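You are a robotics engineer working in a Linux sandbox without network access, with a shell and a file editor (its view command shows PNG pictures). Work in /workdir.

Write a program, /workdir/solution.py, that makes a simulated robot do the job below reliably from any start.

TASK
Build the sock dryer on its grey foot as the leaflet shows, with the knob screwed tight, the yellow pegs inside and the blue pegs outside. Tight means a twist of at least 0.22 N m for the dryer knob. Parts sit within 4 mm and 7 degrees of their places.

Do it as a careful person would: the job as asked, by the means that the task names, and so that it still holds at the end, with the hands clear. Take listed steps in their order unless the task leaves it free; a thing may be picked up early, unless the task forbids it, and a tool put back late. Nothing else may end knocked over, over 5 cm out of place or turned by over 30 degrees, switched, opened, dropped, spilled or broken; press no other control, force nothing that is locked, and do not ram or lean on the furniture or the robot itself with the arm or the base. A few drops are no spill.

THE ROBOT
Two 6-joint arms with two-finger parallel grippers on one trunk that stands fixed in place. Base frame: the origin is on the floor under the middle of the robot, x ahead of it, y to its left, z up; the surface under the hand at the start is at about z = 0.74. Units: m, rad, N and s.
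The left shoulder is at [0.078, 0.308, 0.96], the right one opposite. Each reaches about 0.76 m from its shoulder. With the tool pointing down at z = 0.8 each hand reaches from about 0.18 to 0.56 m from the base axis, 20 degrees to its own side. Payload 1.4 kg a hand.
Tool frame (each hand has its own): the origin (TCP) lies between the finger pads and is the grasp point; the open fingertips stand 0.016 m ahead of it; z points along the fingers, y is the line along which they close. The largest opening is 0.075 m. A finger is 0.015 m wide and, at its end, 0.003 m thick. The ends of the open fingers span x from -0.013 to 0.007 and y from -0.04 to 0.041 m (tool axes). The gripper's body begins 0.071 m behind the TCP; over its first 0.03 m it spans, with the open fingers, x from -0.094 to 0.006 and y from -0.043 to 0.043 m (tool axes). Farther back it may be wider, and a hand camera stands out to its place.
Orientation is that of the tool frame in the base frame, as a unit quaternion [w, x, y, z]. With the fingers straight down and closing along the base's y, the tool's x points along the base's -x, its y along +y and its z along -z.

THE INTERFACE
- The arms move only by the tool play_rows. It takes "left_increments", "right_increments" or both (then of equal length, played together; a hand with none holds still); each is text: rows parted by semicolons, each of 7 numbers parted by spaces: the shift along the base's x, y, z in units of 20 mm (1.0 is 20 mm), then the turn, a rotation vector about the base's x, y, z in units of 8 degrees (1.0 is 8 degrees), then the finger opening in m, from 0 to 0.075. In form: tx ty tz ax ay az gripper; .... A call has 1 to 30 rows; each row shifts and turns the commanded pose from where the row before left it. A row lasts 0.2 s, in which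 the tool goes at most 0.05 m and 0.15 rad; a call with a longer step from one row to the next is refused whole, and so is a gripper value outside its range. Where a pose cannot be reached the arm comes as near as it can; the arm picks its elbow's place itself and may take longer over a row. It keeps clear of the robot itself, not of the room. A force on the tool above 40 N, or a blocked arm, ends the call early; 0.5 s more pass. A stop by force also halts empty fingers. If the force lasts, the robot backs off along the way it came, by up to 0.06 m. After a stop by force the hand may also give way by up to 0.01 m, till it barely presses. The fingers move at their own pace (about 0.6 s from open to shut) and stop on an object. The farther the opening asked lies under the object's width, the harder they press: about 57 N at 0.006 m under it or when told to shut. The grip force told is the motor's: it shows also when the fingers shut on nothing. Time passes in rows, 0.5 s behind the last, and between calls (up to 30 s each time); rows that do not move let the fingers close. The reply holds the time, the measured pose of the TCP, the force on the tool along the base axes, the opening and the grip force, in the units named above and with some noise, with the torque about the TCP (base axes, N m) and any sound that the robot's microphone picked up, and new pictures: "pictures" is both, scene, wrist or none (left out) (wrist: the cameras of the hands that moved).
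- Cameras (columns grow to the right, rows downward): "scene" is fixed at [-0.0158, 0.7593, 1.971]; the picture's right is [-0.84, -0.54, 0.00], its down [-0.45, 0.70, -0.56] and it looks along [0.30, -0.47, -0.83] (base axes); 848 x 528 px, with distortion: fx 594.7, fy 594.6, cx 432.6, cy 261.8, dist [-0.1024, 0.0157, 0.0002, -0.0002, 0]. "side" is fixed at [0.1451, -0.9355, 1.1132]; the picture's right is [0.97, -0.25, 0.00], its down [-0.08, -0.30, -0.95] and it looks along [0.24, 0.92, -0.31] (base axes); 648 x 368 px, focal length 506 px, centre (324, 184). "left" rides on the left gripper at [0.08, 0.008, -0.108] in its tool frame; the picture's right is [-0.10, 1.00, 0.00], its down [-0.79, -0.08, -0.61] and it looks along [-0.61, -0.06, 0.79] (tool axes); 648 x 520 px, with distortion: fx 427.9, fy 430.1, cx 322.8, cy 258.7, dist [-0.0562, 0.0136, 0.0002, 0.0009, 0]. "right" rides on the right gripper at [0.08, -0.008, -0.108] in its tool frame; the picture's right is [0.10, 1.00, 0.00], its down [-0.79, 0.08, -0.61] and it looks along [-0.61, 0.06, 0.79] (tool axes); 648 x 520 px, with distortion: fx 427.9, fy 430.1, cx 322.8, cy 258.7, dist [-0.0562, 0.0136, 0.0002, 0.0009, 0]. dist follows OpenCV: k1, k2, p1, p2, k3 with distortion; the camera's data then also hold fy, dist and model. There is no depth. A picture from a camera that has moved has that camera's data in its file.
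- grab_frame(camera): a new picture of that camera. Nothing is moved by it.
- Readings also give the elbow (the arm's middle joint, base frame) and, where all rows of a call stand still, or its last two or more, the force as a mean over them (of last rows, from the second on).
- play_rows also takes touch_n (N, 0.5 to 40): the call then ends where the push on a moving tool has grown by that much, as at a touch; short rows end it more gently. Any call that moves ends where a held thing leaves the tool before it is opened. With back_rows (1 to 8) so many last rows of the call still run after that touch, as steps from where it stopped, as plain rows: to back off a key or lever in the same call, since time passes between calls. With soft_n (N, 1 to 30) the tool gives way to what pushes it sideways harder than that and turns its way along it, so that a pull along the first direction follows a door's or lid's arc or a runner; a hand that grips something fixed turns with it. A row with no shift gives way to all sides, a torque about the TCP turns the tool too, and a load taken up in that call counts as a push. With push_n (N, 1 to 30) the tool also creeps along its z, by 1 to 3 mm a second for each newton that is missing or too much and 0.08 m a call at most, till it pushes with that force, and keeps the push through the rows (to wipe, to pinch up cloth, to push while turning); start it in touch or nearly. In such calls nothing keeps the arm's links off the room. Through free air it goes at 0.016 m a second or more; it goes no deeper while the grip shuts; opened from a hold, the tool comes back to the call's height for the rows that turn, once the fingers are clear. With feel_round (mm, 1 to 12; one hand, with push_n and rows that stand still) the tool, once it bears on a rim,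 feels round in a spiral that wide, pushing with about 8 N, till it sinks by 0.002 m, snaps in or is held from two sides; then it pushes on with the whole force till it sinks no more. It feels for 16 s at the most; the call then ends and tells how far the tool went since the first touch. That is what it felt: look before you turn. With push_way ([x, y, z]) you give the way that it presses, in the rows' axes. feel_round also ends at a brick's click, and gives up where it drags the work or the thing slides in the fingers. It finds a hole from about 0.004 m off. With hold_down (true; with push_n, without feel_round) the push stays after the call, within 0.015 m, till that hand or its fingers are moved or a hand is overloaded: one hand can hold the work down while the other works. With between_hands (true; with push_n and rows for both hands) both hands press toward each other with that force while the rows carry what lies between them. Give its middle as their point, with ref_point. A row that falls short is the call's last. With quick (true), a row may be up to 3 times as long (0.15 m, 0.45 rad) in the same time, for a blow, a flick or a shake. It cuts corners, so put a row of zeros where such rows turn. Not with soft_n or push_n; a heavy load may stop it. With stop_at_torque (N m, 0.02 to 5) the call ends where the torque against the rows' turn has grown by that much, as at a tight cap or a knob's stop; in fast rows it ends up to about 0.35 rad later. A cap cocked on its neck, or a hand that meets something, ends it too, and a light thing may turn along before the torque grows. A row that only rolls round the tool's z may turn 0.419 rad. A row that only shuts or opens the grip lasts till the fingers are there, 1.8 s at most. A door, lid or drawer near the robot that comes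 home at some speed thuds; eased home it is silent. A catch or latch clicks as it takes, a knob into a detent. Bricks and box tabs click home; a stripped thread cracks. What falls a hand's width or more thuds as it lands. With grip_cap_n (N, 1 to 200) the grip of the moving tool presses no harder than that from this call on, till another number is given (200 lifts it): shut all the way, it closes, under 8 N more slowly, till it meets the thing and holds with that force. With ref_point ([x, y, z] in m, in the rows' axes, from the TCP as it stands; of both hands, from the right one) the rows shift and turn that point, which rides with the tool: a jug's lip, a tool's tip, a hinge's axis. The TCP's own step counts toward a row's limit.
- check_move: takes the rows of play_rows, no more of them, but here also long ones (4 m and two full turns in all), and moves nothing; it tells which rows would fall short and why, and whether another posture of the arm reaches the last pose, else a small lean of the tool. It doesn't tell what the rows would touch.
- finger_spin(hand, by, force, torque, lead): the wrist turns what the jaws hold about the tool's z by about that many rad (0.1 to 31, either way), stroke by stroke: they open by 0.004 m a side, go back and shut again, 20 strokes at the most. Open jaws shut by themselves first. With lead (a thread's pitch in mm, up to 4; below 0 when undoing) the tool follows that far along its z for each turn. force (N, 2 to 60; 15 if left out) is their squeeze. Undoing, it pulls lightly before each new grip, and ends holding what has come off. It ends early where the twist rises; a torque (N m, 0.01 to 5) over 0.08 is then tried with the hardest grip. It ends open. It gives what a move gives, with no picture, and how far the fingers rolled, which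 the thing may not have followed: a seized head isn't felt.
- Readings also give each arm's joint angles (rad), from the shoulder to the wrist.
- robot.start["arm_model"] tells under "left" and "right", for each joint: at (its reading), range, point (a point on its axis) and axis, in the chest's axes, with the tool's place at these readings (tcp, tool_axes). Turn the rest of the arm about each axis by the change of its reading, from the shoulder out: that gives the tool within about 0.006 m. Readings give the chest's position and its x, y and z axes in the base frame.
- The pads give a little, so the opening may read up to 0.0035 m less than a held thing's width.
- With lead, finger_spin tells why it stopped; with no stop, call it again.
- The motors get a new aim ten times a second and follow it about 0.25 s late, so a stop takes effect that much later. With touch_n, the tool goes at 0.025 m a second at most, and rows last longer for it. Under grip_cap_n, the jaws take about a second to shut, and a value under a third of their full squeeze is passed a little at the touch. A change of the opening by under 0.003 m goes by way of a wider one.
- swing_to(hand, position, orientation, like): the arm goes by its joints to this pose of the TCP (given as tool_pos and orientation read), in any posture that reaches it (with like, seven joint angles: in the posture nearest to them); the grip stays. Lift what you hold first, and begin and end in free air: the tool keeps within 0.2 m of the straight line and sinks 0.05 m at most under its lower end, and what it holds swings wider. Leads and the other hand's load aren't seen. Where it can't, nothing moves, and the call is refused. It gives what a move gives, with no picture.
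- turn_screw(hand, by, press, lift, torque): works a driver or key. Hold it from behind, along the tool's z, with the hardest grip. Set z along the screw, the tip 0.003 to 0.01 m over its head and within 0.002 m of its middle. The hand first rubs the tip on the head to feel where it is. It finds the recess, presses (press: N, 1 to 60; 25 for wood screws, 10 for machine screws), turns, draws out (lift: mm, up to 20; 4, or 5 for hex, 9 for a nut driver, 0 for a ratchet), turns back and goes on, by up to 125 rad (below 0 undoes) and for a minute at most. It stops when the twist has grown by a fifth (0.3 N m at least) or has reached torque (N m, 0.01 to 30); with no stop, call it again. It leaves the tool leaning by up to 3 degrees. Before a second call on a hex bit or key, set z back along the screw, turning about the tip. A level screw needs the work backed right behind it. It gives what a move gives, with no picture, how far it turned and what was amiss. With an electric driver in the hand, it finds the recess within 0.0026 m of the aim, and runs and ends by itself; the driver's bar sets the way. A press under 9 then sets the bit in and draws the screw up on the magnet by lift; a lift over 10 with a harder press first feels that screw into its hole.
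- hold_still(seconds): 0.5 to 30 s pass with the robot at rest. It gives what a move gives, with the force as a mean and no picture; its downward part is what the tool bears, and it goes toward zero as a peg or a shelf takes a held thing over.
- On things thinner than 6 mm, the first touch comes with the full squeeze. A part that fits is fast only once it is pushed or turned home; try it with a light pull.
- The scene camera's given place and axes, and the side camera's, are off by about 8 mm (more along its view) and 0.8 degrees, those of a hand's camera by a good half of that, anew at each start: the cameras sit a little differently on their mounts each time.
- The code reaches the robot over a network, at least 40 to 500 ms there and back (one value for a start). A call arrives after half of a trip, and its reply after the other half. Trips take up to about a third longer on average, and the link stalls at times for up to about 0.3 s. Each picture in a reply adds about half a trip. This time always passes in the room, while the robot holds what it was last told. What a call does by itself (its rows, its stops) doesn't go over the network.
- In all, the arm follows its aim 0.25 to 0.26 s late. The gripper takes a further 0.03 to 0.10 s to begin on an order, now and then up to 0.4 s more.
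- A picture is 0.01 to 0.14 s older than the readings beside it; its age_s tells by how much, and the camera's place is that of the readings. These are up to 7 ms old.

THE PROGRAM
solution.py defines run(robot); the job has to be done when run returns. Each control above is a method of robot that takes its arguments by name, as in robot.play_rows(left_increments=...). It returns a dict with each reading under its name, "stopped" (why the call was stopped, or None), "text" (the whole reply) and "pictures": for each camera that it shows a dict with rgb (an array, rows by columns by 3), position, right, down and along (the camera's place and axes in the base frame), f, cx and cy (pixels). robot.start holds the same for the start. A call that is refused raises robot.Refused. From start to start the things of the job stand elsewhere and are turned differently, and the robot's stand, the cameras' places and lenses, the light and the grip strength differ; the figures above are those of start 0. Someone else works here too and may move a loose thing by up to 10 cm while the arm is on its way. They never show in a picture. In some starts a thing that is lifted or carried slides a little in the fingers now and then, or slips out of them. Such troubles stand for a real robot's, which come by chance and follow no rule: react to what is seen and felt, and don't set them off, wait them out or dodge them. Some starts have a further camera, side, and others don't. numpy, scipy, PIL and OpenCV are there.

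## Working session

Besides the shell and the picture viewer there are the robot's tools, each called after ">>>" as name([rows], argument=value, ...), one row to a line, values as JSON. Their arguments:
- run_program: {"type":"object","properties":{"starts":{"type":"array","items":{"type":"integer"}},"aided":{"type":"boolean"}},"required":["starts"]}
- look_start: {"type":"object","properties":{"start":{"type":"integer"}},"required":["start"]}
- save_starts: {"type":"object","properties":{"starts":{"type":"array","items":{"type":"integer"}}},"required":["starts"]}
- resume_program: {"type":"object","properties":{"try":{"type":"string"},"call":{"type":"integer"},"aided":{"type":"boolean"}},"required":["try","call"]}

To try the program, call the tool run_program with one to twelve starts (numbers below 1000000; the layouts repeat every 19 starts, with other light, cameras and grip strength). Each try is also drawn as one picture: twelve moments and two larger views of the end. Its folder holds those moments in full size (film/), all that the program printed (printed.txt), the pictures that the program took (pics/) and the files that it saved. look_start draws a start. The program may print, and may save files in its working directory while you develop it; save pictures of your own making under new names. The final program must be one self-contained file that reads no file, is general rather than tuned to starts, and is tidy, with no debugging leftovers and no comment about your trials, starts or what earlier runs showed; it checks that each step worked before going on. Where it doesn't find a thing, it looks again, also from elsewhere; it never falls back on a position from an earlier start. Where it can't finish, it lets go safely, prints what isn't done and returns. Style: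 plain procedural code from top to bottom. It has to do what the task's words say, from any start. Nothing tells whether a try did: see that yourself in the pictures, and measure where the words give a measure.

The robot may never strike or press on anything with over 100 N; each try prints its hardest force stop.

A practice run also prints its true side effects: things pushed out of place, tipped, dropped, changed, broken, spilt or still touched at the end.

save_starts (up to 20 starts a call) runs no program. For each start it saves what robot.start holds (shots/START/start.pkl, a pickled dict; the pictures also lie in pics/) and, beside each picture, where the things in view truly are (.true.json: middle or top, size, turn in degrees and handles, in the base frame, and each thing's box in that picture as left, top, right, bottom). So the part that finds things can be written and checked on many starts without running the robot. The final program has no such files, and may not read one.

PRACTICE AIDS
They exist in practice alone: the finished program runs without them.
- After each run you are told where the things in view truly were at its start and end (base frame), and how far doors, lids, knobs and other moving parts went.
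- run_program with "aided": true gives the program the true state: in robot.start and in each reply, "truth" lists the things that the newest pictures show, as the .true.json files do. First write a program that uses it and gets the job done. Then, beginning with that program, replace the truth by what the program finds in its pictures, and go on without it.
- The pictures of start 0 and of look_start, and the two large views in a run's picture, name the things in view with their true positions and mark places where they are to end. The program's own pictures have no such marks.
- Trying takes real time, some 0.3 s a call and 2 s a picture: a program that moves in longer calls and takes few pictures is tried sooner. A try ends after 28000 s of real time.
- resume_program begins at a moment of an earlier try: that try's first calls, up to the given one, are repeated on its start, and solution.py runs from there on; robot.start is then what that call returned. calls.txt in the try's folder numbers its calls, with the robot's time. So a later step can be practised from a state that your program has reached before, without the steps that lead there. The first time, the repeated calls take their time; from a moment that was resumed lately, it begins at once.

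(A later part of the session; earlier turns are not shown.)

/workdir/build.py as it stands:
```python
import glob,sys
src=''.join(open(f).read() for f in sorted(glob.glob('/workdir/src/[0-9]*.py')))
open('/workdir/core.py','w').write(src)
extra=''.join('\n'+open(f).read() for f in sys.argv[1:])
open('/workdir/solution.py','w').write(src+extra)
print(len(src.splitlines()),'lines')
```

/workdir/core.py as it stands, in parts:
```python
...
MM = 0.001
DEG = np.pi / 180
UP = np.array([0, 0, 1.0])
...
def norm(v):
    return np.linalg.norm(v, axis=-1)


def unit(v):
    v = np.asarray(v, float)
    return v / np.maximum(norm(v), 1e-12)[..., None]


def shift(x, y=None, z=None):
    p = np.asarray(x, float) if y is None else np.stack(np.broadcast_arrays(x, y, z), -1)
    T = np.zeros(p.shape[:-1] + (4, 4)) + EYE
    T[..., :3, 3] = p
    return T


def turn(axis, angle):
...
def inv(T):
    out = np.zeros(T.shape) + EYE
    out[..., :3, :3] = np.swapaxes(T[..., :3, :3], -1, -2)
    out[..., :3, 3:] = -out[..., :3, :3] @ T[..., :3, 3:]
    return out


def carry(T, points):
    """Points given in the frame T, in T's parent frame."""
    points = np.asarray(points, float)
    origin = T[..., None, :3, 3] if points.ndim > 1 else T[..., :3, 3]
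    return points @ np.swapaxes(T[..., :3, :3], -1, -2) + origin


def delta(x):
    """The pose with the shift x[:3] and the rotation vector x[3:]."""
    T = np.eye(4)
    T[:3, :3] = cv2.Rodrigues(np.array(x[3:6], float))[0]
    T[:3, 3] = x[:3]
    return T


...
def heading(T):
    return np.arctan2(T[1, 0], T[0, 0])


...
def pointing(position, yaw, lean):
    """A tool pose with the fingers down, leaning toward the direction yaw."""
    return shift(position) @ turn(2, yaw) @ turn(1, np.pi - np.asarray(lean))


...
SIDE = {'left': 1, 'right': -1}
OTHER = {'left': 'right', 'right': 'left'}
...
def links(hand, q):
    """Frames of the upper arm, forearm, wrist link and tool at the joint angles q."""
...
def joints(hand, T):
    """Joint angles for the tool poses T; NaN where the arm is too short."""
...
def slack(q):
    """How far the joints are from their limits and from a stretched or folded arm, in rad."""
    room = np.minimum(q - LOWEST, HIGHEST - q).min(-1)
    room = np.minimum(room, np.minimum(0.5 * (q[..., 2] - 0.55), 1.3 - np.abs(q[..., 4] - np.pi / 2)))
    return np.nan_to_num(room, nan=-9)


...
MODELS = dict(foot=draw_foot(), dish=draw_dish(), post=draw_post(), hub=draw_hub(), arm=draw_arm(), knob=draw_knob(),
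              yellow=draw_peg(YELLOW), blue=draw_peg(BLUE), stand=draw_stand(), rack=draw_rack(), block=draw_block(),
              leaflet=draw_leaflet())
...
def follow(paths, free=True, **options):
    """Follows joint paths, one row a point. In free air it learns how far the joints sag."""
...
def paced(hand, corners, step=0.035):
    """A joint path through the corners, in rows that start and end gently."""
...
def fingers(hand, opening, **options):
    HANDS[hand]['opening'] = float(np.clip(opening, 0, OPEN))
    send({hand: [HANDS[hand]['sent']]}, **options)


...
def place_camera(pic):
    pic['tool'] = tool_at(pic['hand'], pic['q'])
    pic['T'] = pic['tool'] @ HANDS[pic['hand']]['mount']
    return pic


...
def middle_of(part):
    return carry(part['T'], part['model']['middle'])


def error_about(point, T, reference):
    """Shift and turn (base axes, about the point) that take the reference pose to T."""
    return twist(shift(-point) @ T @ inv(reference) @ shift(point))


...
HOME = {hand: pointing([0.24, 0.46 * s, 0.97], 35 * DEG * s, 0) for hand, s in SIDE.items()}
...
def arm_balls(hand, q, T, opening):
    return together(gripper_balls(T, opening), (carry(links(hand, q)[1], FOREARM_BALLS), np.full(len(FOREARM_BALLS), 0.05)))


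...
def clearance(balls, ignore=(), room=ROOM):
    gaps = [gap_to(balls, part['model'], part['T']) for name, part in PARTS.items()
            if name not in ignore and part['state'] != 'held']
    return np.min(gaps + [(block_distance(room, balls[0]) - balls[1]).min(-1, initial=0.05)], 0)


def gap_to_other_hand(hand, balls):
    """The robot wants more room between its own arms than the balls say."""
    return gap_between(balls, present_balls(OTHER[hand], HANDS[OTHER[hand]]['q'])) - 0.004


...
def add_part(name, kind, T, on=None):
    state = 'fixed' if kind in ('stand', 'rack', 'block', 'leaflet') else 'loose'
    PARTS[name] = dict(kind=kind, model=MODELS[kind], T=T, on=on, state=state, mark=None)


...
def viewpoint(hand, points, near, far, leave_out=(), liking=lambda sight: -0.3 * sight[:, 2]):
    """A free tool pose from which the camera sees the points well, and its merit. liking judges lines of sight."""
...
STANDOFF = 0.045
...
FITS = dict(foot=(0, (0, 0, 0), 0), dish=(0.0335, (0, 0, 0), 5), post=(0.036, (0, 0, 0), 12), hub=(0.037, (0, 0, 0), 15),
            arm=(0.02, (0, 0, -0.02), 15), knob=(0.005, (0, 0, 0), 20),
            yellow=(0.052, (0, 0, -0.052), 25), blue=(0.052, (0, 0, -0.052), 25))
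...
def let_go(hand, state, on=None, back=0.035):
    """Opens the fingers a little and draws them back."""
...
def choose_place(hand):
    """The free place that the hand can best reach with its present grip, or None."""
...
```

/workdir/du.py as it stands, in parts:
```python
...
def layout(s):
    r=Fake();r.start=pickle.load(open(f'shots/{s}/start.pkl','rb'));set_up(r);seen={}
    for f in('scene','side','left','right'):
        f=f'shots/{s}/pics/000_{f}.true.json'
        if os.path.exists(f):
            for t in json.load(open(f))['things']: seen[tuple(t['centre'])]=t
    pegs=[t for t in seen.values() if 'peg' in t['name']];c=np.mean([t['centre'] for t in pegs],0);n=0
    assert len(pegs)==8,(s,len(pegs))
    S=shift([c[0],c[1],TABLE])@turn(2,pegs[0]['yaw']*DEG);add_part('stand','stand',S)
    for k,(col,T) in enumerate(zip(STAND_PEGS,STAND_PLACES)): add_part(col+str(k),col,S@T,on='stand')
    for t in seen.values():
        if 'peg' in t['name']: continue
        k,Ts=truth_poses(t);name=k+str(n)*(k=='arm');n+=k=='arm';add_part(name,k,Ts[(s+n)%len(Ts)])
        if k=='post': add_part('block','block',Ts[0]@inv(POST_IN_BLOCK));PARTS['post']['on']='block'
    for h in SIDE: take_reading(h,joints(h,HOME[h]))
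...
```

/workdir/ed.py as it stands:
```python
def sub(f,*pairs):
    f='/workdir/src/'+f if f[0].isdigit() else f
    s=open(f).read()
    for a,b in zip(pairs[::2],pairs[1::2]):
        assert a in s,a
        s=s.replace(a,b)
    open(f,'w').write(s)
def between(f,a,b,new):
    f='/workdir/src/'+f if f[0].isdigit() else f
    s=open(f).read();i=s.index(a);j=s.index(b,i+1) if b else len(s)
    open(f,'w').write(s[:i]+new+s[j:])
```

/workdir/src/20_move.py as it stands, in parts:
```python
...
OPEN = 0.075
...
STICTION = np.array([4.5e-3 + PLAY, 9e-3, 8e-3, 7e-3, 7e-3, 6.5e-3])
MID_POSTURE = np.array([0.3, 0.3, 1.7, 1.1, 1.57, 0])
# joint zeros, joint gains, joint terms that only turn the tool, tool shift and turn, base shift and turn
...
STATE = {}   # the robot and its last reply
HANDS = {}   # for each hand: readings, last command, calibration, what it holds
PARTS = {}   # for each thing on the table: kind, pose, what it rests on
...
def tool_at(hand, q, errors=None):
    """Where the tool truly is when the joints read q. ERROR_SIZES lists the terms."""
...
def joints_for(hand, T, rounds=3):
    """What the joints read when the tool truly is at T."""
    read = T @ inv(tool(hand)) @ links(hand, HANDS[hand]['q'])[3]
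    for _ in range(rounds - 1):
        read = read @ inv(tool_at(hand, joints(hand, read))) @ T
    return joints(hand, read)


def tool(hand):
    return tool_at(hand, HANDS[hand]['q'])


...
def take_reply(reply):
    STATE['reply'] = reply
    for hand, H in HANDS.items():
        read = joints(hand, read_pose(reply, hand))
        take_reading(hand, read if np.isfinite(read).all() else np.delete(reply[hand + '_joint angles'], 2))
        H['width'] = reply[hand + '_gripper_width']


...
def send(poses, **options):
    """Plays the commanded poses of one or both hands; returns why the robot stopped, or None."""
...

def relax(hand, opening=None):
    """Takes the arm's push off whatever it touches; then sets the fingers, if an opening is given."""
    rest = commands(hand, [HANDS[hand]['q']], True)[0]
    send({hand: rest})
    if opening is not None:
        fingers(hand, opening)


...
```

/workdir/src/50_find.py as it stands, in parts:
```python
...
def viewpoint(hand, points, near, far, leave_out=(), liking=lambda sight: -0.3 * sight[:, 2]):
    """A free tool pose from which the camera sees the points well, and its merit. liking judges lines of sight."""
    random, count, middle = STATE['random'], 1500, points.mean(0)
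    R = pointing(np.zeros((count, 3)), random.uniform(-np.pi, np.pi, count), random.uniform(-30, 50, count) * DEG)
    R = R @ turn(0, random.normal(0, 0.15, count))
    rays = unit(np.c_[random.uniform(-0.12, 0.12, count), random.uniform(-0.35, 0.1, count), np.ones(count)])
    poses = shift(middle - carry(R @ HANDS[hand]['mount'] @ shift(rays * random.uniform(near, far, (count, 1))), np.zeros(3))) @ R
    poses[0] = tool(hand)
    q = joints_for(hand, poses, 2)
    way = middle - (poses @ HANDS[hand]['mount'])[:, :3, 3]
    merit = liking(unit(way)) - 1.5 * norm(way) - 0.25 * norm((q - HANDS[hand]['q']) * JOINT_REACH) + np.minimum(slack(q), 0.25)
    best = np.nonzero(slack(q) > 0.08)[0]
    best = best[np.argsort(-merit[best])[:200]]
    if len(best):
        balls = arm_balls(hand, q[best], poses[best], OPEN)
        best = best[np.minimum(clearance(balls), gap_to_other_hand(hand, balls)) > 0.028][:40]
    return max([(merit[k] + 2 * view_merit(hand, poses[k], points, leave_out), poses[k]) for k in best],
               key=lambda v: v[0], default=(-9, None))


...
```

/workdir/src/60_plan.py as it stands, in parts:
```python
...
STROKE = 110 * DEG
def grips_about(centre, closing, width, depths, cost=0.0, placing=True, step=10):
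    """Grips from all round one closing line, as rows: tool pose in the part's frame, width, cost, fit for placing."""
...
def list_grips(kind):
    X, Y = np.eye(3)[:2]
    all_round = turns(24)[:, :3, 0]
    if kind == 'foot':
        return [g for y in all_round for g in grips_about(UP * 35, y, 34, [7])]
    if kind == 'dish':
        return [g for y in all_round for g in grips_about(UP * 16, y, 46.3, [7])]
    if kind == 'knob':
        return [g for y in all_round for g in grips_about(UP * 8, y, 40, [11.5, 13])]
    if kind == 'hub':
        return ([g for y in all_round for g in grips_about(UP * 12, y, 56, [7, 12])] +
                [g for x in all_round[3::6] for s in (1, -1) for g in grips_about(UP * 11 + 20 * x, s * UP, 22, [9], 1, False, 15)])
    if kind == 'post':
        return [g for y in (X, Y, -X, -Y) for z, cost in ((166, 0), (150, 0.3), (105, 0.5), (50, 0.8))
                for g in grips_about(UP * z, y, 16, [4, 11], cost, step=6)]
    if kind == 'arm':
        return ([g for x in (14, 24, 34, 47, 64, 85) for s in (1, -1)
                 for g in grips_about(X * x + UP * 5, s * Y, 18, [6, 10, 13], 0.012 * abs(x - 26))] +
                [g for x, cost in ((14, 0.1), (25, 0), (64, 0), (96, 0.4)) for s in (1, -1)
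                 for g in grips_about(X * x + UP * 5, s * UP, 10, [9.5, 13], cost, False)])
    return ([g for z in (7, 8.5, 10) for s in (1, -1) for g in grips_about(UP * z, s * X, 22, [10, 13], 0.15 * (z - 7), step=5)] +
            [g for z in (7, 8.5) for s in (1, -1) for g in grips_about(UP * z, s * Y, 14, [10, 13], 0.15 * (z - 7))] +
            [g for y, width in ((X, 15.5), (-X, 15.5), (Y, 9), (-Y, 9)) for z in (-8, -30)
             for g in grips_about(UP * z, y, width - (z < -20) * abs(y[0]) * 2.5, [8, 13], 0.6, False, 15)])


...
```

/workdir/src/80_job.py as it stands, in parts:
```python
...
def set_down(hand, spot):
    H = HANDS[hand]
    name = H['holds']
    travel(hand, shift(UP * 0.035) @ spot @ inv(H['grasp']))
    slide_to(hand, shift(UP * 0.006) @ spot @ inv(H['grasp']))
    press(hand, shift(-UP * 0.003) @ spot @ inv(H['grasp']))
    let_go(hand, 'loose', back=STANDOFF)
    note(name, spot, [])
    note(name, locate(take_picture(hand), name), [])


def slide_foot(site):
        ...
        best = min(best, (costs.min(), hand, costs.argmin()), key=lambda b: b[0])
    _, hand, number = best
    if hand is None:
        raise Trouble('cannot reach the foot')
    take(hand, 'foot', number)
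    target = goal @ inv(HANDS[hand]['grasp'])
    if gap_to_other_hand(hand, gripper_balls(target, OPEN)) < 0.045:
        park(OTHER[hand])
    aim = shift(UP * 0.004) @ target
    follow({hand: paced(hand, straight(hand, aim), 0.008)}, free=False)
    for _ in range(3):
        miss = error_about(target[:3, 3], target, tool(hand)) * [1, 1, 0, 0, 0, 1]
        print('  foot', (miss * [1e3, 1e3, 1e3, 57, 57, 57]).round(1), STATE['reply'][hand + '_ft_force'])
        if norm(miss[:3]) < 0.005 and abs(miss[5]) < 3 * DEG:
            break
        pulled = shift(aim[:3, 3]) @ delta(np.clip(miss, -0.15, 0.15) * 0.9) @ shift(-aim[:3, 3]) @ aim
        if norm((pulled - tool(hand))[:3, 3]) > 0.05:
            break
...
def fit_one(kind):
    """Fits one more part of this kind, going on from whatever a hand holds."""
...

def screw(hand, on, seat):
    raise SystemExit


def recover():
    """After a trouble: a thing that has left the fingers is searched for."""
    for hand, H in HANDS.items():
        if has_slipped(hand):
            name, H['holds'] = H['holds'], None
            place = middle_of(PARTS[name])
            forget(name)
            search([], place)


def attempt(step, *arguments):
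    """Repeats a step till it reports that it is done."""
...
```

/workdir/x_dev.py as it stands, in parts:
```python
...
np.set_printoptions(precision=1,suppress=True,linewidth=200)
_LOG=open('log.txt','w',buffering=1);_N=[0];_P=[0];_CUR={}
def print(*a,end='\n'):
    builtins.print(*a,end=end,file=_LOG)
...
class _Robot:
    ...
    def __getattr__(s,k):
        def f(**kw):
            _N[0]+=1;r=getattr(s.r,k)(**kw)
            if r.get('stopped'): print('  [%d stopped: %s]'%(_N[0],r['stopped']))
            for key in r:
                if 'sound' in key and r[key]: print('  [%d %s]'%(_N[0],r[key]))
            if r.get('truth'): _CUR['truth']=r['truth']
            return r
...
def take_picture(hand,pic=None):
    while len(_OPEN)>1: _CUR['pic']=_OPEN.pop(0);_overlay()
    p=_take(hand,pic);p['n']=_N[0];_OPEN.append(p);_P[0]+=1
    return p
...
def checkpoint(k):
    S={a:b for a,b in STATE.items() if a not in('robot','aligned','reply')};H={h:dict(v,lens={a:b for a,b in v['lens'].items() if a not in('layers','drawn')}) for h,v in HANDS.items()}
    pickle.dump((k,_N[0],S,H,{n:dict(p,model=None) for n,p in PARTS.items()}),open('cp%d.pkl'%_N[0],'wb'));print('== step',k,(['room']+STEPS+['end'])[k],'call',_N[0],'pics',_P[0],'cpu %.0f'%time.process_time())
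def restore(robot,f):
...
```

View /workdir/runs/011_start19/film.png

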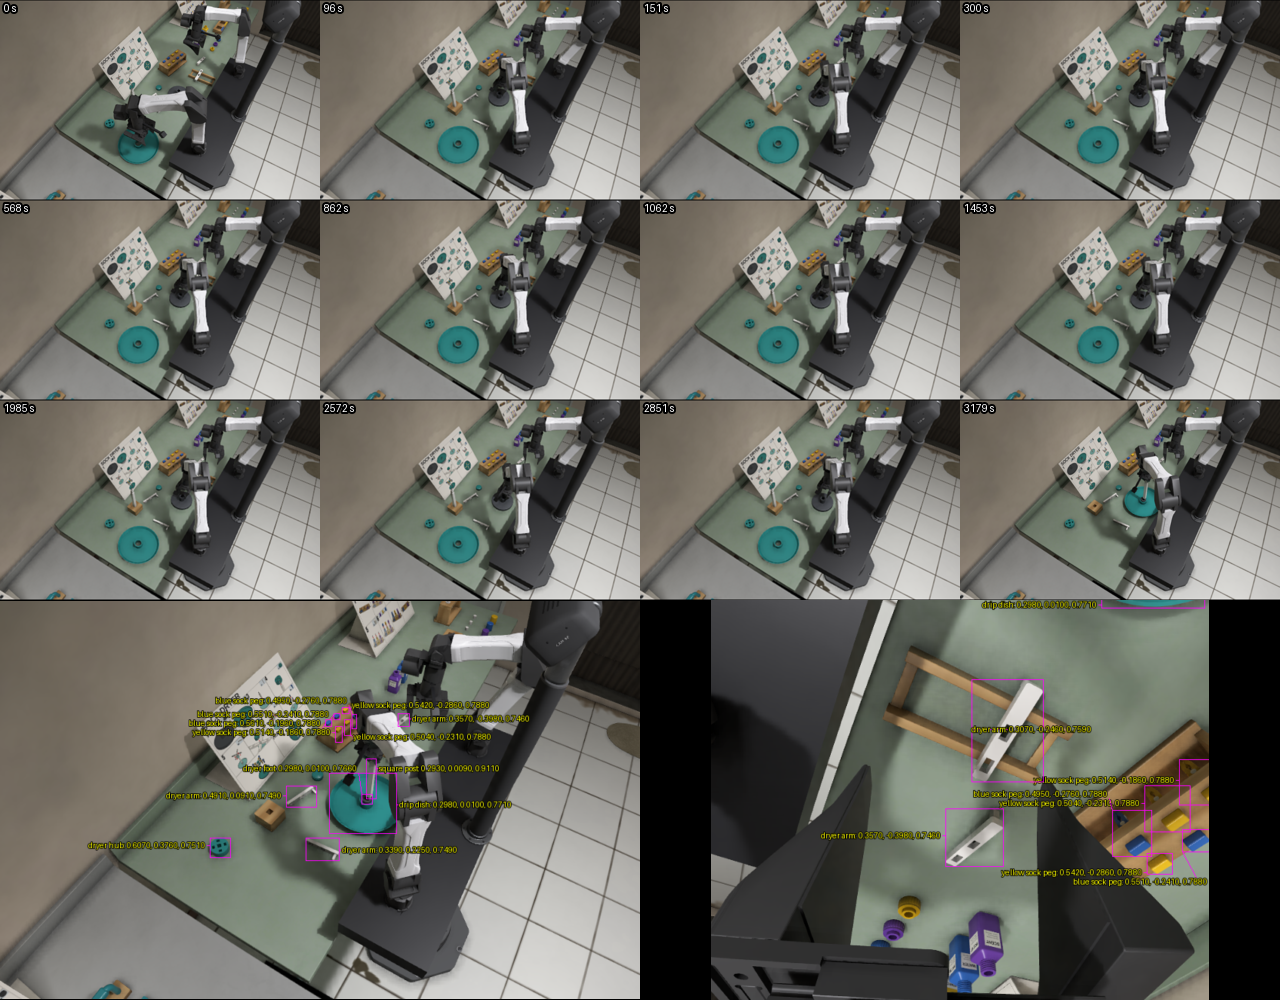

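```bash
cd /workdir && grep -n foot runs/011_start19/log.txt | tail -5; grep -v '^  foot' runs/011_start19/log.txt | tail -n +3 | cut -c1-220| head -60; echo; grep -v '^  foot' runs/011_start23/log.txt | tail -n +3 | cut -c1-220 | head -50; sed -n 45,62p runs/011_start19/calls.txt | cut -c1-300
```

```text
201:  foot [-3.  10.2  0.   0.   0.   0.2] [3.9, -7.9, -0.5]
202:  foot [-2.9  8.6 -0.   0.   0.   0.5] [4.8, -6.7, -1.0]
203:  foot [-3.5 10.4 -0.   0.   0.  -1. ] [4.9, -5.0, -2.6]
204:  foot [-3.   8.9  0.   0.   0.   0. ] [5.7, -6.7, -2.4]
205:  foot [-2.9  8.1 -0.   0.   0.   0.4] [5.7, -8.4, -1.3]
== step 1 dish call 2193 pics 301 cpu 204
take dish left 0.3
  peck dish l [-0.1  0.2 37.7] [ 0.   0.3 38.4] [ 0.7 -1.  32.8] [98, 0]
  peck dish l [-2.1  2.2 36. ] [-0.4 -0.  35.6] [ 0.1 -1.2 26.4] [95, 0]
  press 0.005 [ 0.5 -1.4 -0.1] 
== step 2 post call 2224 pics 306 cpu 209
take post left 0.5
trying again: no place to look from
trying again: no place to look from
trying again: no place to look from
trying again: no place to look from
trying again: no place to look from
Traceback (most recent call last):
  File "solution.py", line 2165, in run
    attempt(make_room) if k==0 else attempt(fit_one,STEPS[k-1])
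                                    ~~~~~~~^^^^^^^^^^^^^^^^^^^^
  File "solution.py", line 2109, in attempt
    raise Trouble('gave up')
<run_path>.Trouble: gave up

ended: Trouble('gave up')
step 2 calls 2247 cpu 211

== step 1 dish call 3943 pics 549 cpu 373
take dish left 0.3
  peck dish l [ 0.7  1.1 37.8] [ 0.3 -0.3 36.6] [-1.  -0.5 23.4] [96, 0]
  press 0.005 [-0.6  0.1 -1. ] 
== step 2 post call 3967 pics 553 cpu 375
take post left 0.5
trying again: no place to look from
trying again: no place to look from
trying again: no place to look from
trying again: no place to look from
trying again: no place to look from
Traceback (most recent call last):
  File "solution.py", line 2165, in run
    attempt(make_room) if k==0 else attempt(fit_one,STEPS[k-1])
                                    ~~~~~~~^^^^^^^^^^^^^^^^^^^^
  File "solution.py", line 2109, in attempt
    raise Trouble('gave up')
<run_path>.Trouble: gave up

ended: Trouble('gave up')
step 2 calls 3989 cpu 378
45 90.9 s play_rows
46 92.9 s play_rows
47 93.1 s grab_frame
48 95.2 s play_rows
49 96.4 s play_rows
50 98.1 s play_rows
51 99.7 s play_rows
52 102.4 s play_rows
53 103.6 s play_rows
54 104.7 s play_rows
55 106.8 s play_rows
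56 108.0 s play_rows
57 108.2 s grab_frame
58 110.2 s play_rows
59 112.2 s play_rows
60 112.4 s grab_frame
61 114.5 s play_rows
62 115.7 s play_rows
```

```bash
cd /workdir && python - <<'E'
from ed import *
sub('x_dev.py',"STOP=99\n","STOP=99\nMAXCALLS=900\nVERBOSE=False\n",
"            _N[0]+=1;r=getattr(s.r,k)(**kw)\n","            _N[0]+=1;_CUR['n']=_CUR.get('n',0)+1\n            if _CUR['n']>MAXCALLS: raise SystemExit('too many calls')\n            r=getattr(s.r,k)(**kw)\n            builtins.print(_N[0],k,{a:(b.count(';')+1 if 'incr' in a else b) for a,b in kw.items()},r.get('text','')[:1500].replace('\\n',' | '),file=_TXT)\n",
"_LOG=open(","_TXT=open('texts.txt','w',buffering=1);_LOG=open(")
E
sed -i "s#^RESUME=.*#RESUME='/workdir/runs/011_start19/cp15.pkl'#; s/^MAXCALLS=.*/MAXCALLS=45/" x_dev.py && python build.py x_dev.py
```

```text
2112 lines
```

>>> resume_program(try="011_start19", call=15)

```text
start 19: the program ran to its end; ended at 90 s after 45 calls; force stops 0; side effects: none; picture: runs/012_start19/film.png
truly, at the start (base frame, m): dryer foot middle [0.355, -0.033, 0.766], turned 170.0 degrees; drip dish middle [0.382, 0.398, 0.753], turned -97.0 degrees; square post middle [0.536, 0.207, 0.855], turned -96.0 degrees; dryer hub middle [0.607, 0.376, 0.751], turned 139.0 degrees; dryer arm middle [0.357, -0.398, 0.746], turned -96.0 degrees; yellow sock peg middle [0.514, -0.186, 0.788], turned -102.0 degrees; blue sock peg middle [0.561, -0.196, 0.788], turned -102.0 degrees; dryer arm middle [0.491, 0.091, 0.749], turned 71.0 degrees; yellow sock peg middle [0.504, -0.231, 0.788], turned -102.0 degrees; blue sock peg middle [0.551, -0.241, 0.788], turned -102.0 degrees; dryer arm middle [0.307, -0.246, 0.759], turned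 -89.0 degrees; yellow sock peg middle [0.542, -0.286, 0.788], turned -102.0 degrees; blue sock peg middle [0.495, -0.276, 0.788], turned -102.0 degrees; dryer arm middle [0.373, 0.107, 0.749], turned 69.0 degrees; yellow sock peg middle [0.532, -0.331, 0.788], turned -102.0 degrees; blue sock peg middle [0.485, -0.321, 0.788], turned -102.0 degrees
truly, at the end (base frame, m): dryer foot middle [0.348, -0.018, 0.766], turned -180.0 degrees; drip dish middle [0.382, 0.398, 0.753], turned -97.0 degrees; square post middle [0.536, 0.207, 0.855], turned -96.0 degrees; dryer hub middle [0.607, 0.376, 0.751], turned 139.0 degrees; dryer arm middle [0.357, -0.398, 0.746], turned -96.0 degrees; yellow sock peg middle [0.514, -0.186, 0.788], turned -102.0 degrees; blue sock peg middle [0.561, -0.196, 0.788], turned -102.0 degrees; dryer arm middle [0.491, 0.091, 0.749], turned 71.0 degrees; yellow sock peg middle [0.504, -0.231, 0.788], turned -102.0 degrees; blue sock peg middle [0.551, -0.241, 0.788], turned -102.0 degrees; dryer arm middle [0.307, -0.246, 0.759], turned -89.0 degrees; yellow sock peg middle [0.542, -0.286, 0.788], turned -102.0 degrees; blue sock peg middle [0.495, -0.276, 0.788], turned -102.0 degrees; dryer arm middle [0.34, 0.227, 0.749], turned 4.0 degrees; yellow sock peg middle [0.532, -0.331, 0.788], turned -102.0 degrees; blue sock peg middle [0.485, -0.321, 0.788], turned -102.0 degrees
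ended: SystemExit('too many calls')
step 0 calls 61 cpu 5
```

```bash
cd /workdir && cat runs/012_start19/log.txt | head; sed -n 1,45p runs/012_start19/texts.txt | cut -c1-420 | sed -n 20,40p
```

```text
== step 0 room call 15 pics 0 cpu 1
  foot [-46.5  34.2  -0.    0.    0.    1. ] [11.1, -4.9, -1.0]
  foot [-46.8  32.6   0.    0.    0.    1.1] [11.9, -6.8, -2.2]
Traceback (most recent call last):
  File "solution.py", line 2170, in run
    attempt(make_room) if k==0 else attempt(fit_one,STEPS[k-1])
    ~~~~~~~^^^^^^^^^^^
  File "solution.py", line 2104, in attempt
    if step(*arguments):
       ~~~~^^^^^^^^^^^^
35 play_rows {'pictures': 'none', 'left_increments': 5} clock: 52.8 | left_tool_pos: [0.352, -0.0416, 0.8005] | left_orientation: [0.016, 0.773, 0.634, -0.005] | left_ft_force: [2.1, -1.4, 0.9] | left_torque: [0.03, 0.1, -0.01] | left_gripper_width: 0.0459 | left_finger_force: 0.1 | left_joint angles: [0.934, 0.922, 0.0, 1.204, 0.983, 1.564, -0.834] | left_elbow: [0.1967, 0.1171, 1.1232] | right_tool_pos: [0.2388, -0
36 play_rows {'pictures': 'none', 'left_increments': 5} clock: 54.6 | left_tool_pos: [0.3551, -0.0416, 0.7854] | left_orientation: [0.017, 0.774, 0.633, -0.005] | left_ft_force: [0.2, -0.1, 0.9] | left_torque: [0.03, 0.06, -0.01] | left_gripper_width: 0.0459 | left_finger_force: 0.1 | left_joint angles: [0.929, 0.949, 0.0, 1.215, 0.944, 1.562, -0.841] | left_elbow: [0.2013, 0.1127, 1.1126] | right_tool_pos: [0.2388, 
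37 play_rows {'pictures': 'none', 'left_increments': 2} clock: 55.7 | left_tool_pos: [0.3552, -0.042, 0.7846] | left_orientation: [0.018, 0.773, 0.634, -0.007] | left_ft_force: [-0.9, -0.5, 0.3] | left_torque: [0.01, -0.02, -0.06] | left_gripper_width: 0.0459 | left_finger_force: 0.0 | left_joint angles: [0.927, 0.949, 0.0, 1.216, 0.941, 1.559, -0.84] | left_elbow: [0.2013, 0.1127, 1.1126] | right_tool_pos: [0.2387, 
38 play_rows {'pictures': 'none', 'left_increments': 2} clock: 56.8 | left_tool_pos: [0.3566, -0.0404, 0.7841] | left_orientation: [0.019, 0.772, 0.635, -0.005] | left_ft_force: [0.2, 0.0, -0.2] | left_torque: [-0.01, 0.01, 0.01] | left_gripper_width: 0.0459 | left_finger_force: 0.0 | left_joint angles: [0.923, 0.949, 0.0, 1.22, 0.937, 1.562, -0.841] | left_elbow: [0.2028, 0.1141, 1.1156] | right_tool_pos: [0.2387, -
39 play_rows {'pictures': 'none', 'left_increments': 2} clock: 58.0 | left_tool_pos: [0.3522, -0.0392, 0.782] | left_orientation: [0.012, 0.773, 0.635, -0.005] | left_ft_force: [0.4, 0.0, 0.4] | left_torque: [-0.03, 0.0, -0.02] | left_gripper_width: 0.0459 | left_finger_force: 0.0 | left_joint angles: [0.93, 0.949, 0.0, 1.229, 0.939, 1.562, -0.836] | left_elbow: [0.2004, 0.1122, 1.114] | right_tool_pos: [0.2387, -0.2
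40 play_rows {'pictures': 'none', 'left_increments': 1} clock: 59.6 | left_tool_pos: [0.3533, -0.0389, 0.782] | left_orientation: [0.013, 0.773, 0.634, -0.004] | left_ft_force: [-2.2, 3.1, -1.0] | left_mean force: [-1.51, 1.94, 0.4] | left_torque: [-0.3, -0.53, -0.04] | left_gripper_width: 0.0339 | left_finger_force: 57.1 | left_joint angles: [0.929, 0.949, 0.0, 1.229, 0.935, 1.564, -0.84] | left_elbow: [0.2005, 0.11
41 play_rows {'pictures': 'none', 'left_increments': 13} clock: 62.9 | left_tool_pos: [0.3356, -0.0211, 0.7937] | left_orientation: [0.124, 0.72, 0.683, 0.004] | left_ft_force: [11.1, -4.9, -1.0] | left_torque: [0.14, 0.51, -0.02] | left_gripper_width: 0.0338 | left_finger_force: 56.9 | left_joint angles: [0.942, 0.665, 0.0, 1.705, 0.527, 1.611, -0.684] | left_elbow: [0.1688, 0.1521, 1.1648] | right_tool_pos: [0.2386
42 play_rows {'pictures': 'none', 'left_increments': 2} clock: 64.1 | left_tool_pos: [0.34, -0.0215, 0.794] | left_orientation: [0.13, 0.719, 0.683, 0.004] | left_ft_force: [2.9, -1.5, 0.0] | left_torque: [0.38, 0.68, -0.02] | left_gripper_width: 0.0338 | left_finger_force: 56.8 | left_joint angles: [0.935, 0.665, 0.0, 1.707, 0.511, 1.611, -0.691] | left_elbow: [0.1675, 0.155, 1.167] | right_tool_pos: [0.2385, -0.219
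43 play_rows {'pictures': 'none', 'left_increments': 1} clock: 65.6 | left_tool_pos: [0.3424, -0.0221, 0.7939] | left_orientation: [0.134, 0.719, 0.682, 0.003] | left_ft_force: [0.7, 0.3, -0.1] | left_mean force: [1.23, 0.03, -1.16] | left_torque: [0.0, 0.09, 0.02] | left_gripper_width: 0.0439 | left_finger_force: 0.5 | left_joint angles: [0.932, 0.665, 0.0, 1.707, 0.503, 1.607, -0.696] | left_elbow: [0.168, 0.154, 1
44 play_rows {'pictures': 'none', 'left_increments': 7} clock: 67.8 | left_tool_pos: [0.3328, -0.0167, 0.8321] | left_orientation: [0.129, 0.721, 0.68, 0.006] | left_ft_force: [-0.4, 0.6, -1.8] | left_torque: [-0.05, -0.01, -0.09] | left_gripper_width: 0.044 | left_finger_force: 0.0 | left_joint angles: [0.944, 0.569, 0.0, 1.695, 0.623, 1.616, -0.689] | left_elbow: [0.1563, 0.1663, 1.1799] | right_tool_pos: [0.2385, 
45 play_rows {'pictures': 'none', 'left_increments': 1} clock: 68.9 | left_tool_pos: [0.3328, -0.0166, 0.8326] | left_orientation: [0.129, 0.721, 0.68, 0.006] | left_ft_force: [0.6, -0.2, -0.6] | left_mean force: [0.47, -0.99, -1.67] | left_torque: [-0.06, -0.02, 0.0] | left_gripper_width: 0.0746 | left_finger_force: 0.1 | left_joint angles: [0.944, 0.567, 0.0, 1.695, 0.623, 1.614, -0.691] | left_elbow: [0.1544, 0.16
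46 grab_frame {'camera': 'left'} taken
47 play_rows {'pictures': 'none', 'left_increments': 1} clock: 71.1 | left_tool_pos: [0.3328, -0.0168, 0.8328] | left_orientation: [0.129, 0.721, 0.68, 0.005] | left_ft_force: [1.5, -0.6, -1.7] | left_mean force: [0.68, -0.69, -0.93] | left_torque: [-0.03, 0.0, -0.01] | left_gripper_width: 0.0457 | left_finger_force: 0.0 | left_joint angles: [0.944, 0.567, 0.0, 1.695, 0.623, 1.614, -0.691] | left_elbow: [0.1544, 0.16
48 play_rows {'pictures': 'none', 'left_increments': 6} clock: 73.1 | left_tool_pos: [0.348, -0.0249, 0.8296] | left_orientation: [0.022, 0.722, 0.691, -0.008] | left_ft_force: [-1.2, 2.7, 0.3] | left_torque: [0.01, -0.01, 0.02] | left_gripper_width: 0.0457 | left_finger_force: 0.1 | left_joint angles: [0.908, 0.82, 0.0, 1.267, 1.011, 1.559, -0.707] | left_elbow: [0.1891, 0.1319, 1.1383] | right_tool_pos: [0.2384, -0
49 grab_frame {'camera': 'left'} taken
50 play_rows {'pictures': 'none', 'left_increments': 5} clock: 75.5 | left_tool_pos: [0.3463, -0.0241, 0.7985] | left_orientation: [0.012, 0.721, 0.693, -0.008] | left_ft_force: [-0.8, 1.2, 1.4] | left_torque: [0.06, 0.02, -0.05] | left_gripper_width: 0.0457 | left_finger_force: 0.0 | left_joint angles: [0.909, 0.876, 0.0, 1.297, 0.942, 1.559, -0.703] | left_elbow: [0.1969, 0.1219, 1.1308] | right_tool_pos: [0.2385, 
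51 play_rows {'pictures': 'none', 'left_increments': 2} clock: 76.7 | left_tool_pos: [0.3492, -0.0294, 0.8012] | left_orientation: [0.021, 0.723, 0.69, -0.007] | left_ft_force: [1.2, -1.3, 0.4] | left_torque: [0.04, 0.0, 0.05] | left_gripper_width: 0.0457 | left_finger_force: 0.0 | left_joint angles: [0.911, 0.878, 0.0, 1.278, 0.941, 1.56, -0.707] | left_elbow: [0.1965, 0.1232, 1.1286] | right_tool_pos: [0.2385, -0.2
52 play_rows {'pictures': 'none', 'left_increments': 3} clock: 78.0 | left_tool_pos: [0.345, -0.0253, 0.7973] | left_orientation: [0.012, 0.724, 0.69, -0.008] | left_ft_force: [-1.2, 0.8, 0.9] | left_torque: [0.03, -0.03, 0.01] | left_gripper_width: 0.0457 | left_finger_force: 0.0 | left_joint angles: [0.913, 0.88, 0.0, 1.293, 0.944, 1.557, -0.707] | left_elbow: [0.1972, 0.1242, 1.1261] | right_tool_pos: [0.2385, -0.
53 play_rows {'pictures': 'none', 'left_increments': 4} clock: 79.5 | left_tool_pos: [0.3461, -0.0264, 0.7833] | left_orientation: [0.016, 0.723, 0.69, -0.008] | left_ft_force: [0.6, -0.4, 1.6] | left_torque: [0.0, 0.0, -0.03] | left_gripper_width: 0.0457 | left_finger_force: 0.0 | left_joint angles: [0.913, 0.901, 0.0, 1.314, 0.894, 1.559, -0.707] | left_elbow: [0.1983, 0.1186, 1.1209] | right_tool_pos: [0.2385, -0.
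54 play_rows {'pictures': 'none', 'left_increments': 1} clock: 81.2 | left_tool_pos: [0.3466, -0.0266, 0.7831] | left_orientation: [0.017, 0.724, 0.69, -0.005] | left_ft_force: [-1.6, 2.3, 0.7] | left_mean force: [-0.91, 1.7, 1.61] | left_torque: [-0.23, -0.09, -0.02] | left_gripper_width: 0.0337 | left_finger_force: 57.6 | left_joint angles: [0.913, 0.901, 0.0, 1.314, 0.892, 1.564, -0.705] | left_elbow: [0.1983, 0.1
55 play_rows {'pictures': 'none', 'left_increments': 11} clock: 84.1 | left_tool_pos: [0.3358, -0.0216, 0.7949] | left_orientation: [0.122, 0.721, 0.682, -0.002] | left_ft_force: [11.9, -6.8, -2.2] | left_torque: [0.16, 0.54, 0.05] | left_gripper_width: 0.0337 | left_finger_force: 56.8 | left_joint angles: [0.937, 0.665, 0.0, 1.698, 0.534, 1.595, -0.693] | left_elbow: [0.1668, 0.1504, 1.1689] | right_tool_pos: [0.238
```

```bash
cd /workdir
python - <<'E'
from ed import *
sub('20_move.py',"MID_POSTURE =","STIFFNESS = np.array([80, 80, 80, 10, 10, 10.0])\nMID_POSTURE =",
"def relax(hand, opening=None):",'''def lead_for(hand, force, point):
    """How far the aims must lead the soft joints for the tool to push at that point with this force."""
    T = tool_at(hand, HANDS[hand]['q'] + np.vstack([np.zeros(6), np.eye(6) * 1e-5]))
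    moves = carry(T[1:] @ inv(T[0]), point) - point
    return moves @ force / 1e-5 / STIFFNESS


def relax(hand, opening=None):''')
between('80_job.py',"    aim = shift(UP * 0.004) @ target\n","    let_go(hand, 'loose', back=STANDOFF)\n    T = PARTS['foot']",'''    upright, lead = tool(hand), lead_for(hand, UP * 6.0, middle_of(PARTS['foot']))
    for _ in range(40):
        now = error_about(upright[:3, 3], tool(hand), upright) * [1, 1, 0, 0, 0, 1]
        miss = error_about(upright[:3, 3], target, upright) * [1, 1, 0, 0, 0, 1] - now
        print('  foot', (miss * [1e3, 1e3, 1e3, 57, 57, 57]).round(1), STATE['reply'][hand + '_ft_force'], (lead * 1e3).round(), (error_about(upright[:3, 3], tool(hand), upright) * [1e3, 1e3, 1e3, 57, 57, 57]).round(1))
        if norm(miss[:3]) < 0.003 and abs(miss[5]) < 2 * DEG or norm(STATE['reply'][hand + '_ft_force']) > 26:
            break
        share = min(1, 0.016 / (norm(miss[:3]) + 1e-9), 0.2 / (abs(miss[5]) + 1e-9))
        step = shift(upright[:3, 3]) @ delta(now + share * miss) @ shift(-upright[:3, 3]) @ upright
        aims = np.linspace(HANDS[hand]['q'], joints_for(hand, step), 4)[[1, 2, 3, 3]] + lead
        if send({hand: links(hand, aims)[3]}):
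            break
        lead = aims[-1] - HANDS[hand]['q']
''')
E
cat > dry.py <<'E'
"""kinematic dry run: no vision, no contact"""
import sys,time,traceback,pickle,core
from du import *
import du
class Bot:
    Refused=RuntimeError
    def __init__(s): s.T={h:HOME[h].copy() for h in SIDE};s.w={h:OPEN for h in SIDE};s.n=0;s.rows=0;s.pics=0;s.low=9
    def reply(s):
        from scipy.spatial.transform import Rotation as R
        r=dict(stopped=None,text='')
        for h in SIDE:
            q=R.from_matrix(s.T[h][:3,:3]).as_quat();r.update({h+'_tool_pos':s.T[h][:3,3].copy(),h+'_orientation':np.r_[q[3],q[:3]],h+'_gripper_width':s.w[h],h+'_ft_force':np.zeros(3),h+'_torque':np.zeros(3),h+'_finger_force':50})
        return r
    def play_rows(s,**k):
        s.n+=1
        if s.n>2500: raise SystemExit('calls')
        for h in SIDE:
            if h+'_increments' in k:
                for row in k[h+'_increments'].split(';'):
                    row=np.array(row.split(),float);T=s.T[h];s.rows+=1
                    N=delta(np.r_[0,0,0,row[3:6]*8*DEG])@T;N[:3,3]=T[:3,3]+.02*row[:3];s.T[h]=N
                    s.w[h]=row[6] if row[6]>0 else WIDTH.get(h,0)
                assert np.isfinite(joints(h,s.T[h])).all(),'unreachable aim'
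        return s.reply()
WIDTH={}
def start(s):
    du.layout(s);b=Bot();STATE['robot']=b;core.STICTION[:]=1e-9
    st=pickle.load(open(f'shots/{s}/start.pkl','rb'))
    for h in SIDE: HANDS[h].update(sent=HOME[h].copy(),sag=np.zeros(6),lens=st['pictures'][h])
    take_reply(b.reply())
    extra=pickle.load(open('extra.pkl','rb')).get(s,{}) if os.path.exists('extra.pkl') else {}
    for k,T in extra.items(): add_part(k,k,T)
    return b
def fake_picture(h,pic=None):
    STATE['robot'].pics+=1
    return place_camera(dict(HANDS[h]['lens'],hand=h,q=HANDS[h]['q'],width=HANDS[h]['width'],other_tool=tool(OTHER[h]),other_width=HANDS[OTHER[h]]['width']))
_close=core.close_on
def close(hand,name,at,grip,width): WIDTH[hand]=width-.001;_close(hand,name,at,grip,width)
core.PLAY=0
core.take_picture=fake_picture;core.look=fake_picture;core.close_on=close
core.locate=lambda pic,name:PARTS[name]['T']
core.see_held=lambda pic:dict(score=1,T=PARTS[HANDS[pic['hand']]['holds']]['T'])
core.observe=lambda pic,name,*a,**k:dict(score=1,count=99,T=PARTS[name]['T'])
core.align=lambda *a:True
E
cat > t20.py <<'E'
from dry import *
b=start(0)
k,n,S,H,A=pickle.load(open('runs/011_start19/cp2224.pkl','rb'))
PARTS.clear();PARTS.update({n:dict(p,model=MODELS[p['kind']],mark=None) for n,p in A.items()})
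try: core.fit_one('post')
except Trouble as t: print(t)
print(tool('left'),tool('right'))
import inspect
hand='right';name='post';on,seat=choose_place('left')
depth, tip, _ = FITS['post'];mouth = carry(PARTS[on]['T'] @ seat, UP * depth + tip);print(mouth)
for near,far in((.16,.26),(.2,.3),(.25,.35)):
    print(viewpoint(hand,mouth[None]+np.zeros((3,3)),near,far,['post','foot']))
E
python build.py x_dev.py && python t20.py
```

```text
2121 lines
take post left 0.5
no place to look from
[[-0.03  1.    0.02  0.3 ]
 [ 0.87  0.04 -0.5   0.01]
 [-0.5  -0.   -0.87  0.98]
 [ 0.    0.    0.    1.  ]] [[-0.82  0.57  0.    0.24]
 [ 0.57  0.82 -0.   -0.46]
 [-0.   -0.   -1.    0.97]
 [ 0.    0.    0.    1.  ]]
[0.3  0.01 0.79]
(-9, None)
(-9, None)
(-9, None)
```

```bash
cd /workdir && cat >> t20.py <<'E'
random,count=STATE['random'],6000
for near,far in((.16,.26),(.25,.35)):
    R = pointing(np.zeros((count, 3)), random.uniform(-np.pi, np.pi, count), random.uniform(-30, 50, count) * DEG)
    rays = unit(np.c_[random.uniform(-0.12, 0.12, count), random.uniform(-0.35, 0.1, count), np.ones(count)])
    poses = shift(mouth - carry(R @ HANDS[hand]['mount'] @ shift(rays * random.uniform(near, far, (count, 1))), np.zeros(3))) @ R
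    q = joints_for(hand, poses, 2);ok=slack(q)>.08;balls = arm_balls(hand, q[ok], poses[ok], OPEN);c=clearance(balls);g=gap_to_other_hand(hand, balls)
    print(ok.sum(),(c>.028).sum(),(g>.028).sum(),((c>.028)&(g>.028)).sum(),((c>.015)&(g>.02)).sum())
    sel=(c>.015)&(g>.02);cam=(poses[ok]@HANDS[hand]['mount'])[sel,:3,3];print(np.c_[cam,poses[ok][sel,:3,3],unit(mouth-cam)][:12])
print(HANDS['left']['q'],links('left',HANDS['left']['q'])[1][:3,3])
E
python t20.py | tail -32
```

```text
 [ 0.    0.    0.    1.  ]]
[0.3  0.01 0.79]
(-9, None)
(-9, None)
(-9, None)
3261 2237 268 86 158
[[ 0.23 -0.2   0.86  0.28 -0.08  0.85  0.29  0.91 -0.28]
 [ 0.34 -0.2   0.89  0.3  -0.08  0.86 -0.17  0.9  -0.4 ]
 [ 0.26 -0.21  0.88  0.29 -0.08  0.86  0.15  0.92 -0.35]
 [ 0.38 -0.17  0.83  0.32 -0.06  0.81 -0.43  0.88 -0.19]
 [ 0.34 -0.18  0.85  0.3  -0.06  0.82 -0.2   0.94 -0.27]
 [ 0.23 -0.18  0.86  0.26 -0.05  0.84  0.3   0.9  -0.31]
 [ 0.45 -0.15  0.82  0.36 -0.06  0.8  -0.7   0.7  -0.14]
 [ 0.25 -0.2   0.92  0.29 -0.09  0.85  0.18  0.84 -0.51]
 [ 0.21 -0.19  0.85  0.26 -0.07  0.8   0.38  0.88 -0.27]
 [ 0.29 -0.23  0.88  0.28 -0.09  0.85  0.    0.94 -0.34]
 [ 0.27 -0.23  0.83  0.29 -0.1   0.81  0.1   0.99 -0.14]
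 [ 0.32 -0.2   0.89  0.31 -0.07  0.86 -0.12  0.89 -0.43]]
2592 1913 774 336 456
[[ 0.42 -0.24  0.83  0.37 -0.11  0.81 -0.44  0.89 -0.14]
 [ 0.14 -0.22  0.99  0.21 -0.13  0.92  0.47  0.67 -0.57]
 [ 0.06 -0.14  0.98  0.15 -0.06  0.93  0.71  0.45 -0.55]
 [ 0.23 -0.24  0.86  0.25 -0.12  0.81  0.26  0.93 -0.27]
 [ 0.42 -0.21  0.84  0.36 -0.1   0.82 -0.49  0.85 -0.2 ]
 [ 0.44 -0.29  0.83  0.38 -0.16  0.82 -0.43  0.89 -0.13]
 [ 0.31 -0.29  0.85  0.3  -0.16  0.81 -0.04  0.98 -0.19]
 [ 0.11 -0.17  0.98  0.2  -0.09  0.93  0.57  0.58 -0.59]
 [ 0.26 -0.21  0.94  0.27 -0.1   0.87  0.12  0.82 -0.56]
 [ 0.21 -0.29  0.93  0.23 -0.16  0.91  0.24  0.88 -0.4 ]
 [ 0.27 -0.27  0.86  0.28 -0.14  0.83  0.07  0.97 -0.24]
 [ 0.16 -0.18  0.97  0.23 -0.09  0.91  0.47  0.65 -0.6 ]]
[ 0.8   0.14  1.72  0.88  1.23 -0.66] [0.1  0.26 1.22]
```

```bash
cd /workdir && python - <<'E'
from ed import *
between('50_find.py',"    best = np.nonzero(slack(q) > 0.08)[0]\n","    return max([(merit[k]",'''    order, best = np.argsort(-merit)[slack(q[np.argsort(-merit)]) > 0.08], []
    for first in range(0, len(order), 150):
        if len(best) < 30:
            some = order[first:first + 150]
            balls = arm_balls(hand, q[some], poses[some], OPEN)
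            best += list(some[np.minimum(clearance(balls), gap_to_other_hand(hand, balls)) > 0.026][:40])
''')
between('80_job.py',"def screw(","def recover(",'''def twist_on_knob(hand, axis):
    """The clockwise twist about the stud that the motors read."""
    reply = STATE['reply']
    lever = tool(hand)[:3, 3] - axis[:3, 3]
    return -(np.array(reply[hand + '_torque']) + np.cross(lever, reply[hand + '_ft_force'])) @ axis[:3, 2]


def round_the_stud(hand, axis, grip, angles, height=0.0):
    return joints_for(hand, axis @ shift(UP * height) @ turn(2, -np.asarray(angles)) @ grip)


def screw(hand, on, seat):
    """Turns the knob down stroke by stroke, with the leaning hand going round the stud."""
    H = HANDS[hand]
    axis, grip = PARTS[on]['T'] @ seat, inv(H['grasp'])
    for stroke in range(30):
        stopped = follow({hand: round_the_stud(hand, axis, grip, np.r_[np.linspace(0, STROKE, 22)[1:], STROKE], -0.003)}, free=False,
                         stop_at_torque=0.3)
        at = inv(axis) @ tool(hand) @ inv(grip)
        print('  stroke', stroke, stopped, (at[:3, 3] / MM).round(1), round(heading(at) / DEG, 1), 'twist %.2f' % twist_on_knob(hand, axis), STATE['reply'][hand + '_torque'], STATE['reply'][hand + '_ft_force'], ((joints(hand, H['sent']) - H['q']) * 1e3).round(), H['width'])
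        if stopped:
            for lead in (0.02, 0.04, 0.06, 0.08, 0.1, 0.12):
                follow({hand: round_the_stud(hand, axis, grip, [lead - heading(at)] * 3, -0.003)}, free=False)
                now = inv(axis) @ tool(hand) @ inv(grip)
                print('  lead', lead, (now[:3, 3] / MM).round(1), round(heading(now) / DEG, 1), 'twist %.2f' % twist_on_knob(hand, axis), STATE['reply'][hand + '_torque'], STATE['reply'][hand + '_ft_force'], ((joints(hand, H['sent']) - H['q']) * 1e3).round())
            if twist_on_knob(hand, axis) > 0.35:
                break
        if stroke < 2:
            follow({hand: round_the_stud(hand, axis, grip, [-heading(at)] * 3, at[2, 3] + 0.007)}, free=False)
            print('  pull', ((inv(axis) @ tool(hand) @ inv(grip))[:3, 3] / MM).round(1))
        relax(hand, H['held_width'] + 0.014)
        follow({hand: paced(hand, round_the_stud(hand, axis, grip, np.linspace(-heading(at), 0, 12), 0.002))})
        fingers(hand, 0)
        take_picture(hand)
    let_go(hand, 'fitted', on)


''')
sub('60_plan.py',"grips_about(UP * 8, y, 40, [11.5, 13])","grips_about(UP * 9, y, 40, [11.5, 13])")
E
cat > t21.py <<'E'
from dry import *
import io,contextlib
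np.set_printoptions(precision=1)
for s in map(int,sys.argv[1:]):
    b=start(s);t0=time.process_time();out=io.StringIO();res='ok'
    core.screw=lambda h,on,seat:core.let_go(h,'fitted',on)
    try:
        with contextlib.redirect_stdout(out):
            k='room';core.attempt(core.make_room)
            for k in core.STEPS: core.attempt(core.fit_one,k)
    except BaseException as e:
        res='FAIL %s %r'%(k,e)
        if not isinstance(e,Trouble): traceback.print_exc()
        pickle.dump((HANDS,PARTS),open('v/fail%d.pkl'%s,'wb'))
    L=[l for l in out.getvalue().splitlines() if not l.startswith('  ')]
    print(s,res,'calls',b.n,'rows',b.rows,'pics',b.pics,'cpu %.0f'%(time.process_time()-t0),STATE.get('site',np.zeros(2))[:2]*1000,'|'.join(l.replace('take ','').replace('trying again','!!').replace(' left ',' L').replace(' right ',' R') for l in L),flush=True)
E
python build.py x_dev.py && timeout 500 python t21.py 0 1
```

```text
2155 lines
0 FAIL knob ValueError('min() iterable argument is empty') calls 147 rows 990 pics 41 cpu 21 [290.  20.] dish L0.3|post L0.5|hub L0.7|arm2 R0.3|arm0 R0.4|arm1 L1.5|arm3 L2.8
1 FAIL arm Trouble('gave up') calls 92 rows 609 pics 25 cpu 121 [290.  20.] dish L0.3|post L0.5|hub L0.5|arm2 R0.3|arm0 R1.0|!!: no free way|!!: no free way|!!: no free way|!!: no free way|!!: no free wayTraceback (most recent call last):
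  File "/workdir/t21.py", line 10, in <module>
    for k in core.STEPS: core.attempt(core.fit_one,k)
                         ~~~~~~~~~~~~^^^^^^^^^^^^^^^^
  File "/workdir/core.py", line 2147, in attempt
    if step(*arguments):
       ~~~~^^^^^^^^^^^^
  File "/workdir/core.py", line 2075, in fit_one
    hand = next((hand for hand in SIDE if HANDS[hand]['holds']), None) or fetch(kind)
                                                                          ~~~~~^^^^^^
  File "/workdir/core.py", line 2061, in fetch
    cost, hand, number, _, name = min([(*plan_direct(name, goals), name) for name in loose], key=lambda p: p[0])
                                  ~~~^^^^^^^^^^^^^^^^^^^^^^^^^^^^^^^^^^^^^^^^^^^^^^^^^^^^^^^^^^^^^^^^^^^^^^^^^^^
ValueError: min() iterable argument is empty
```

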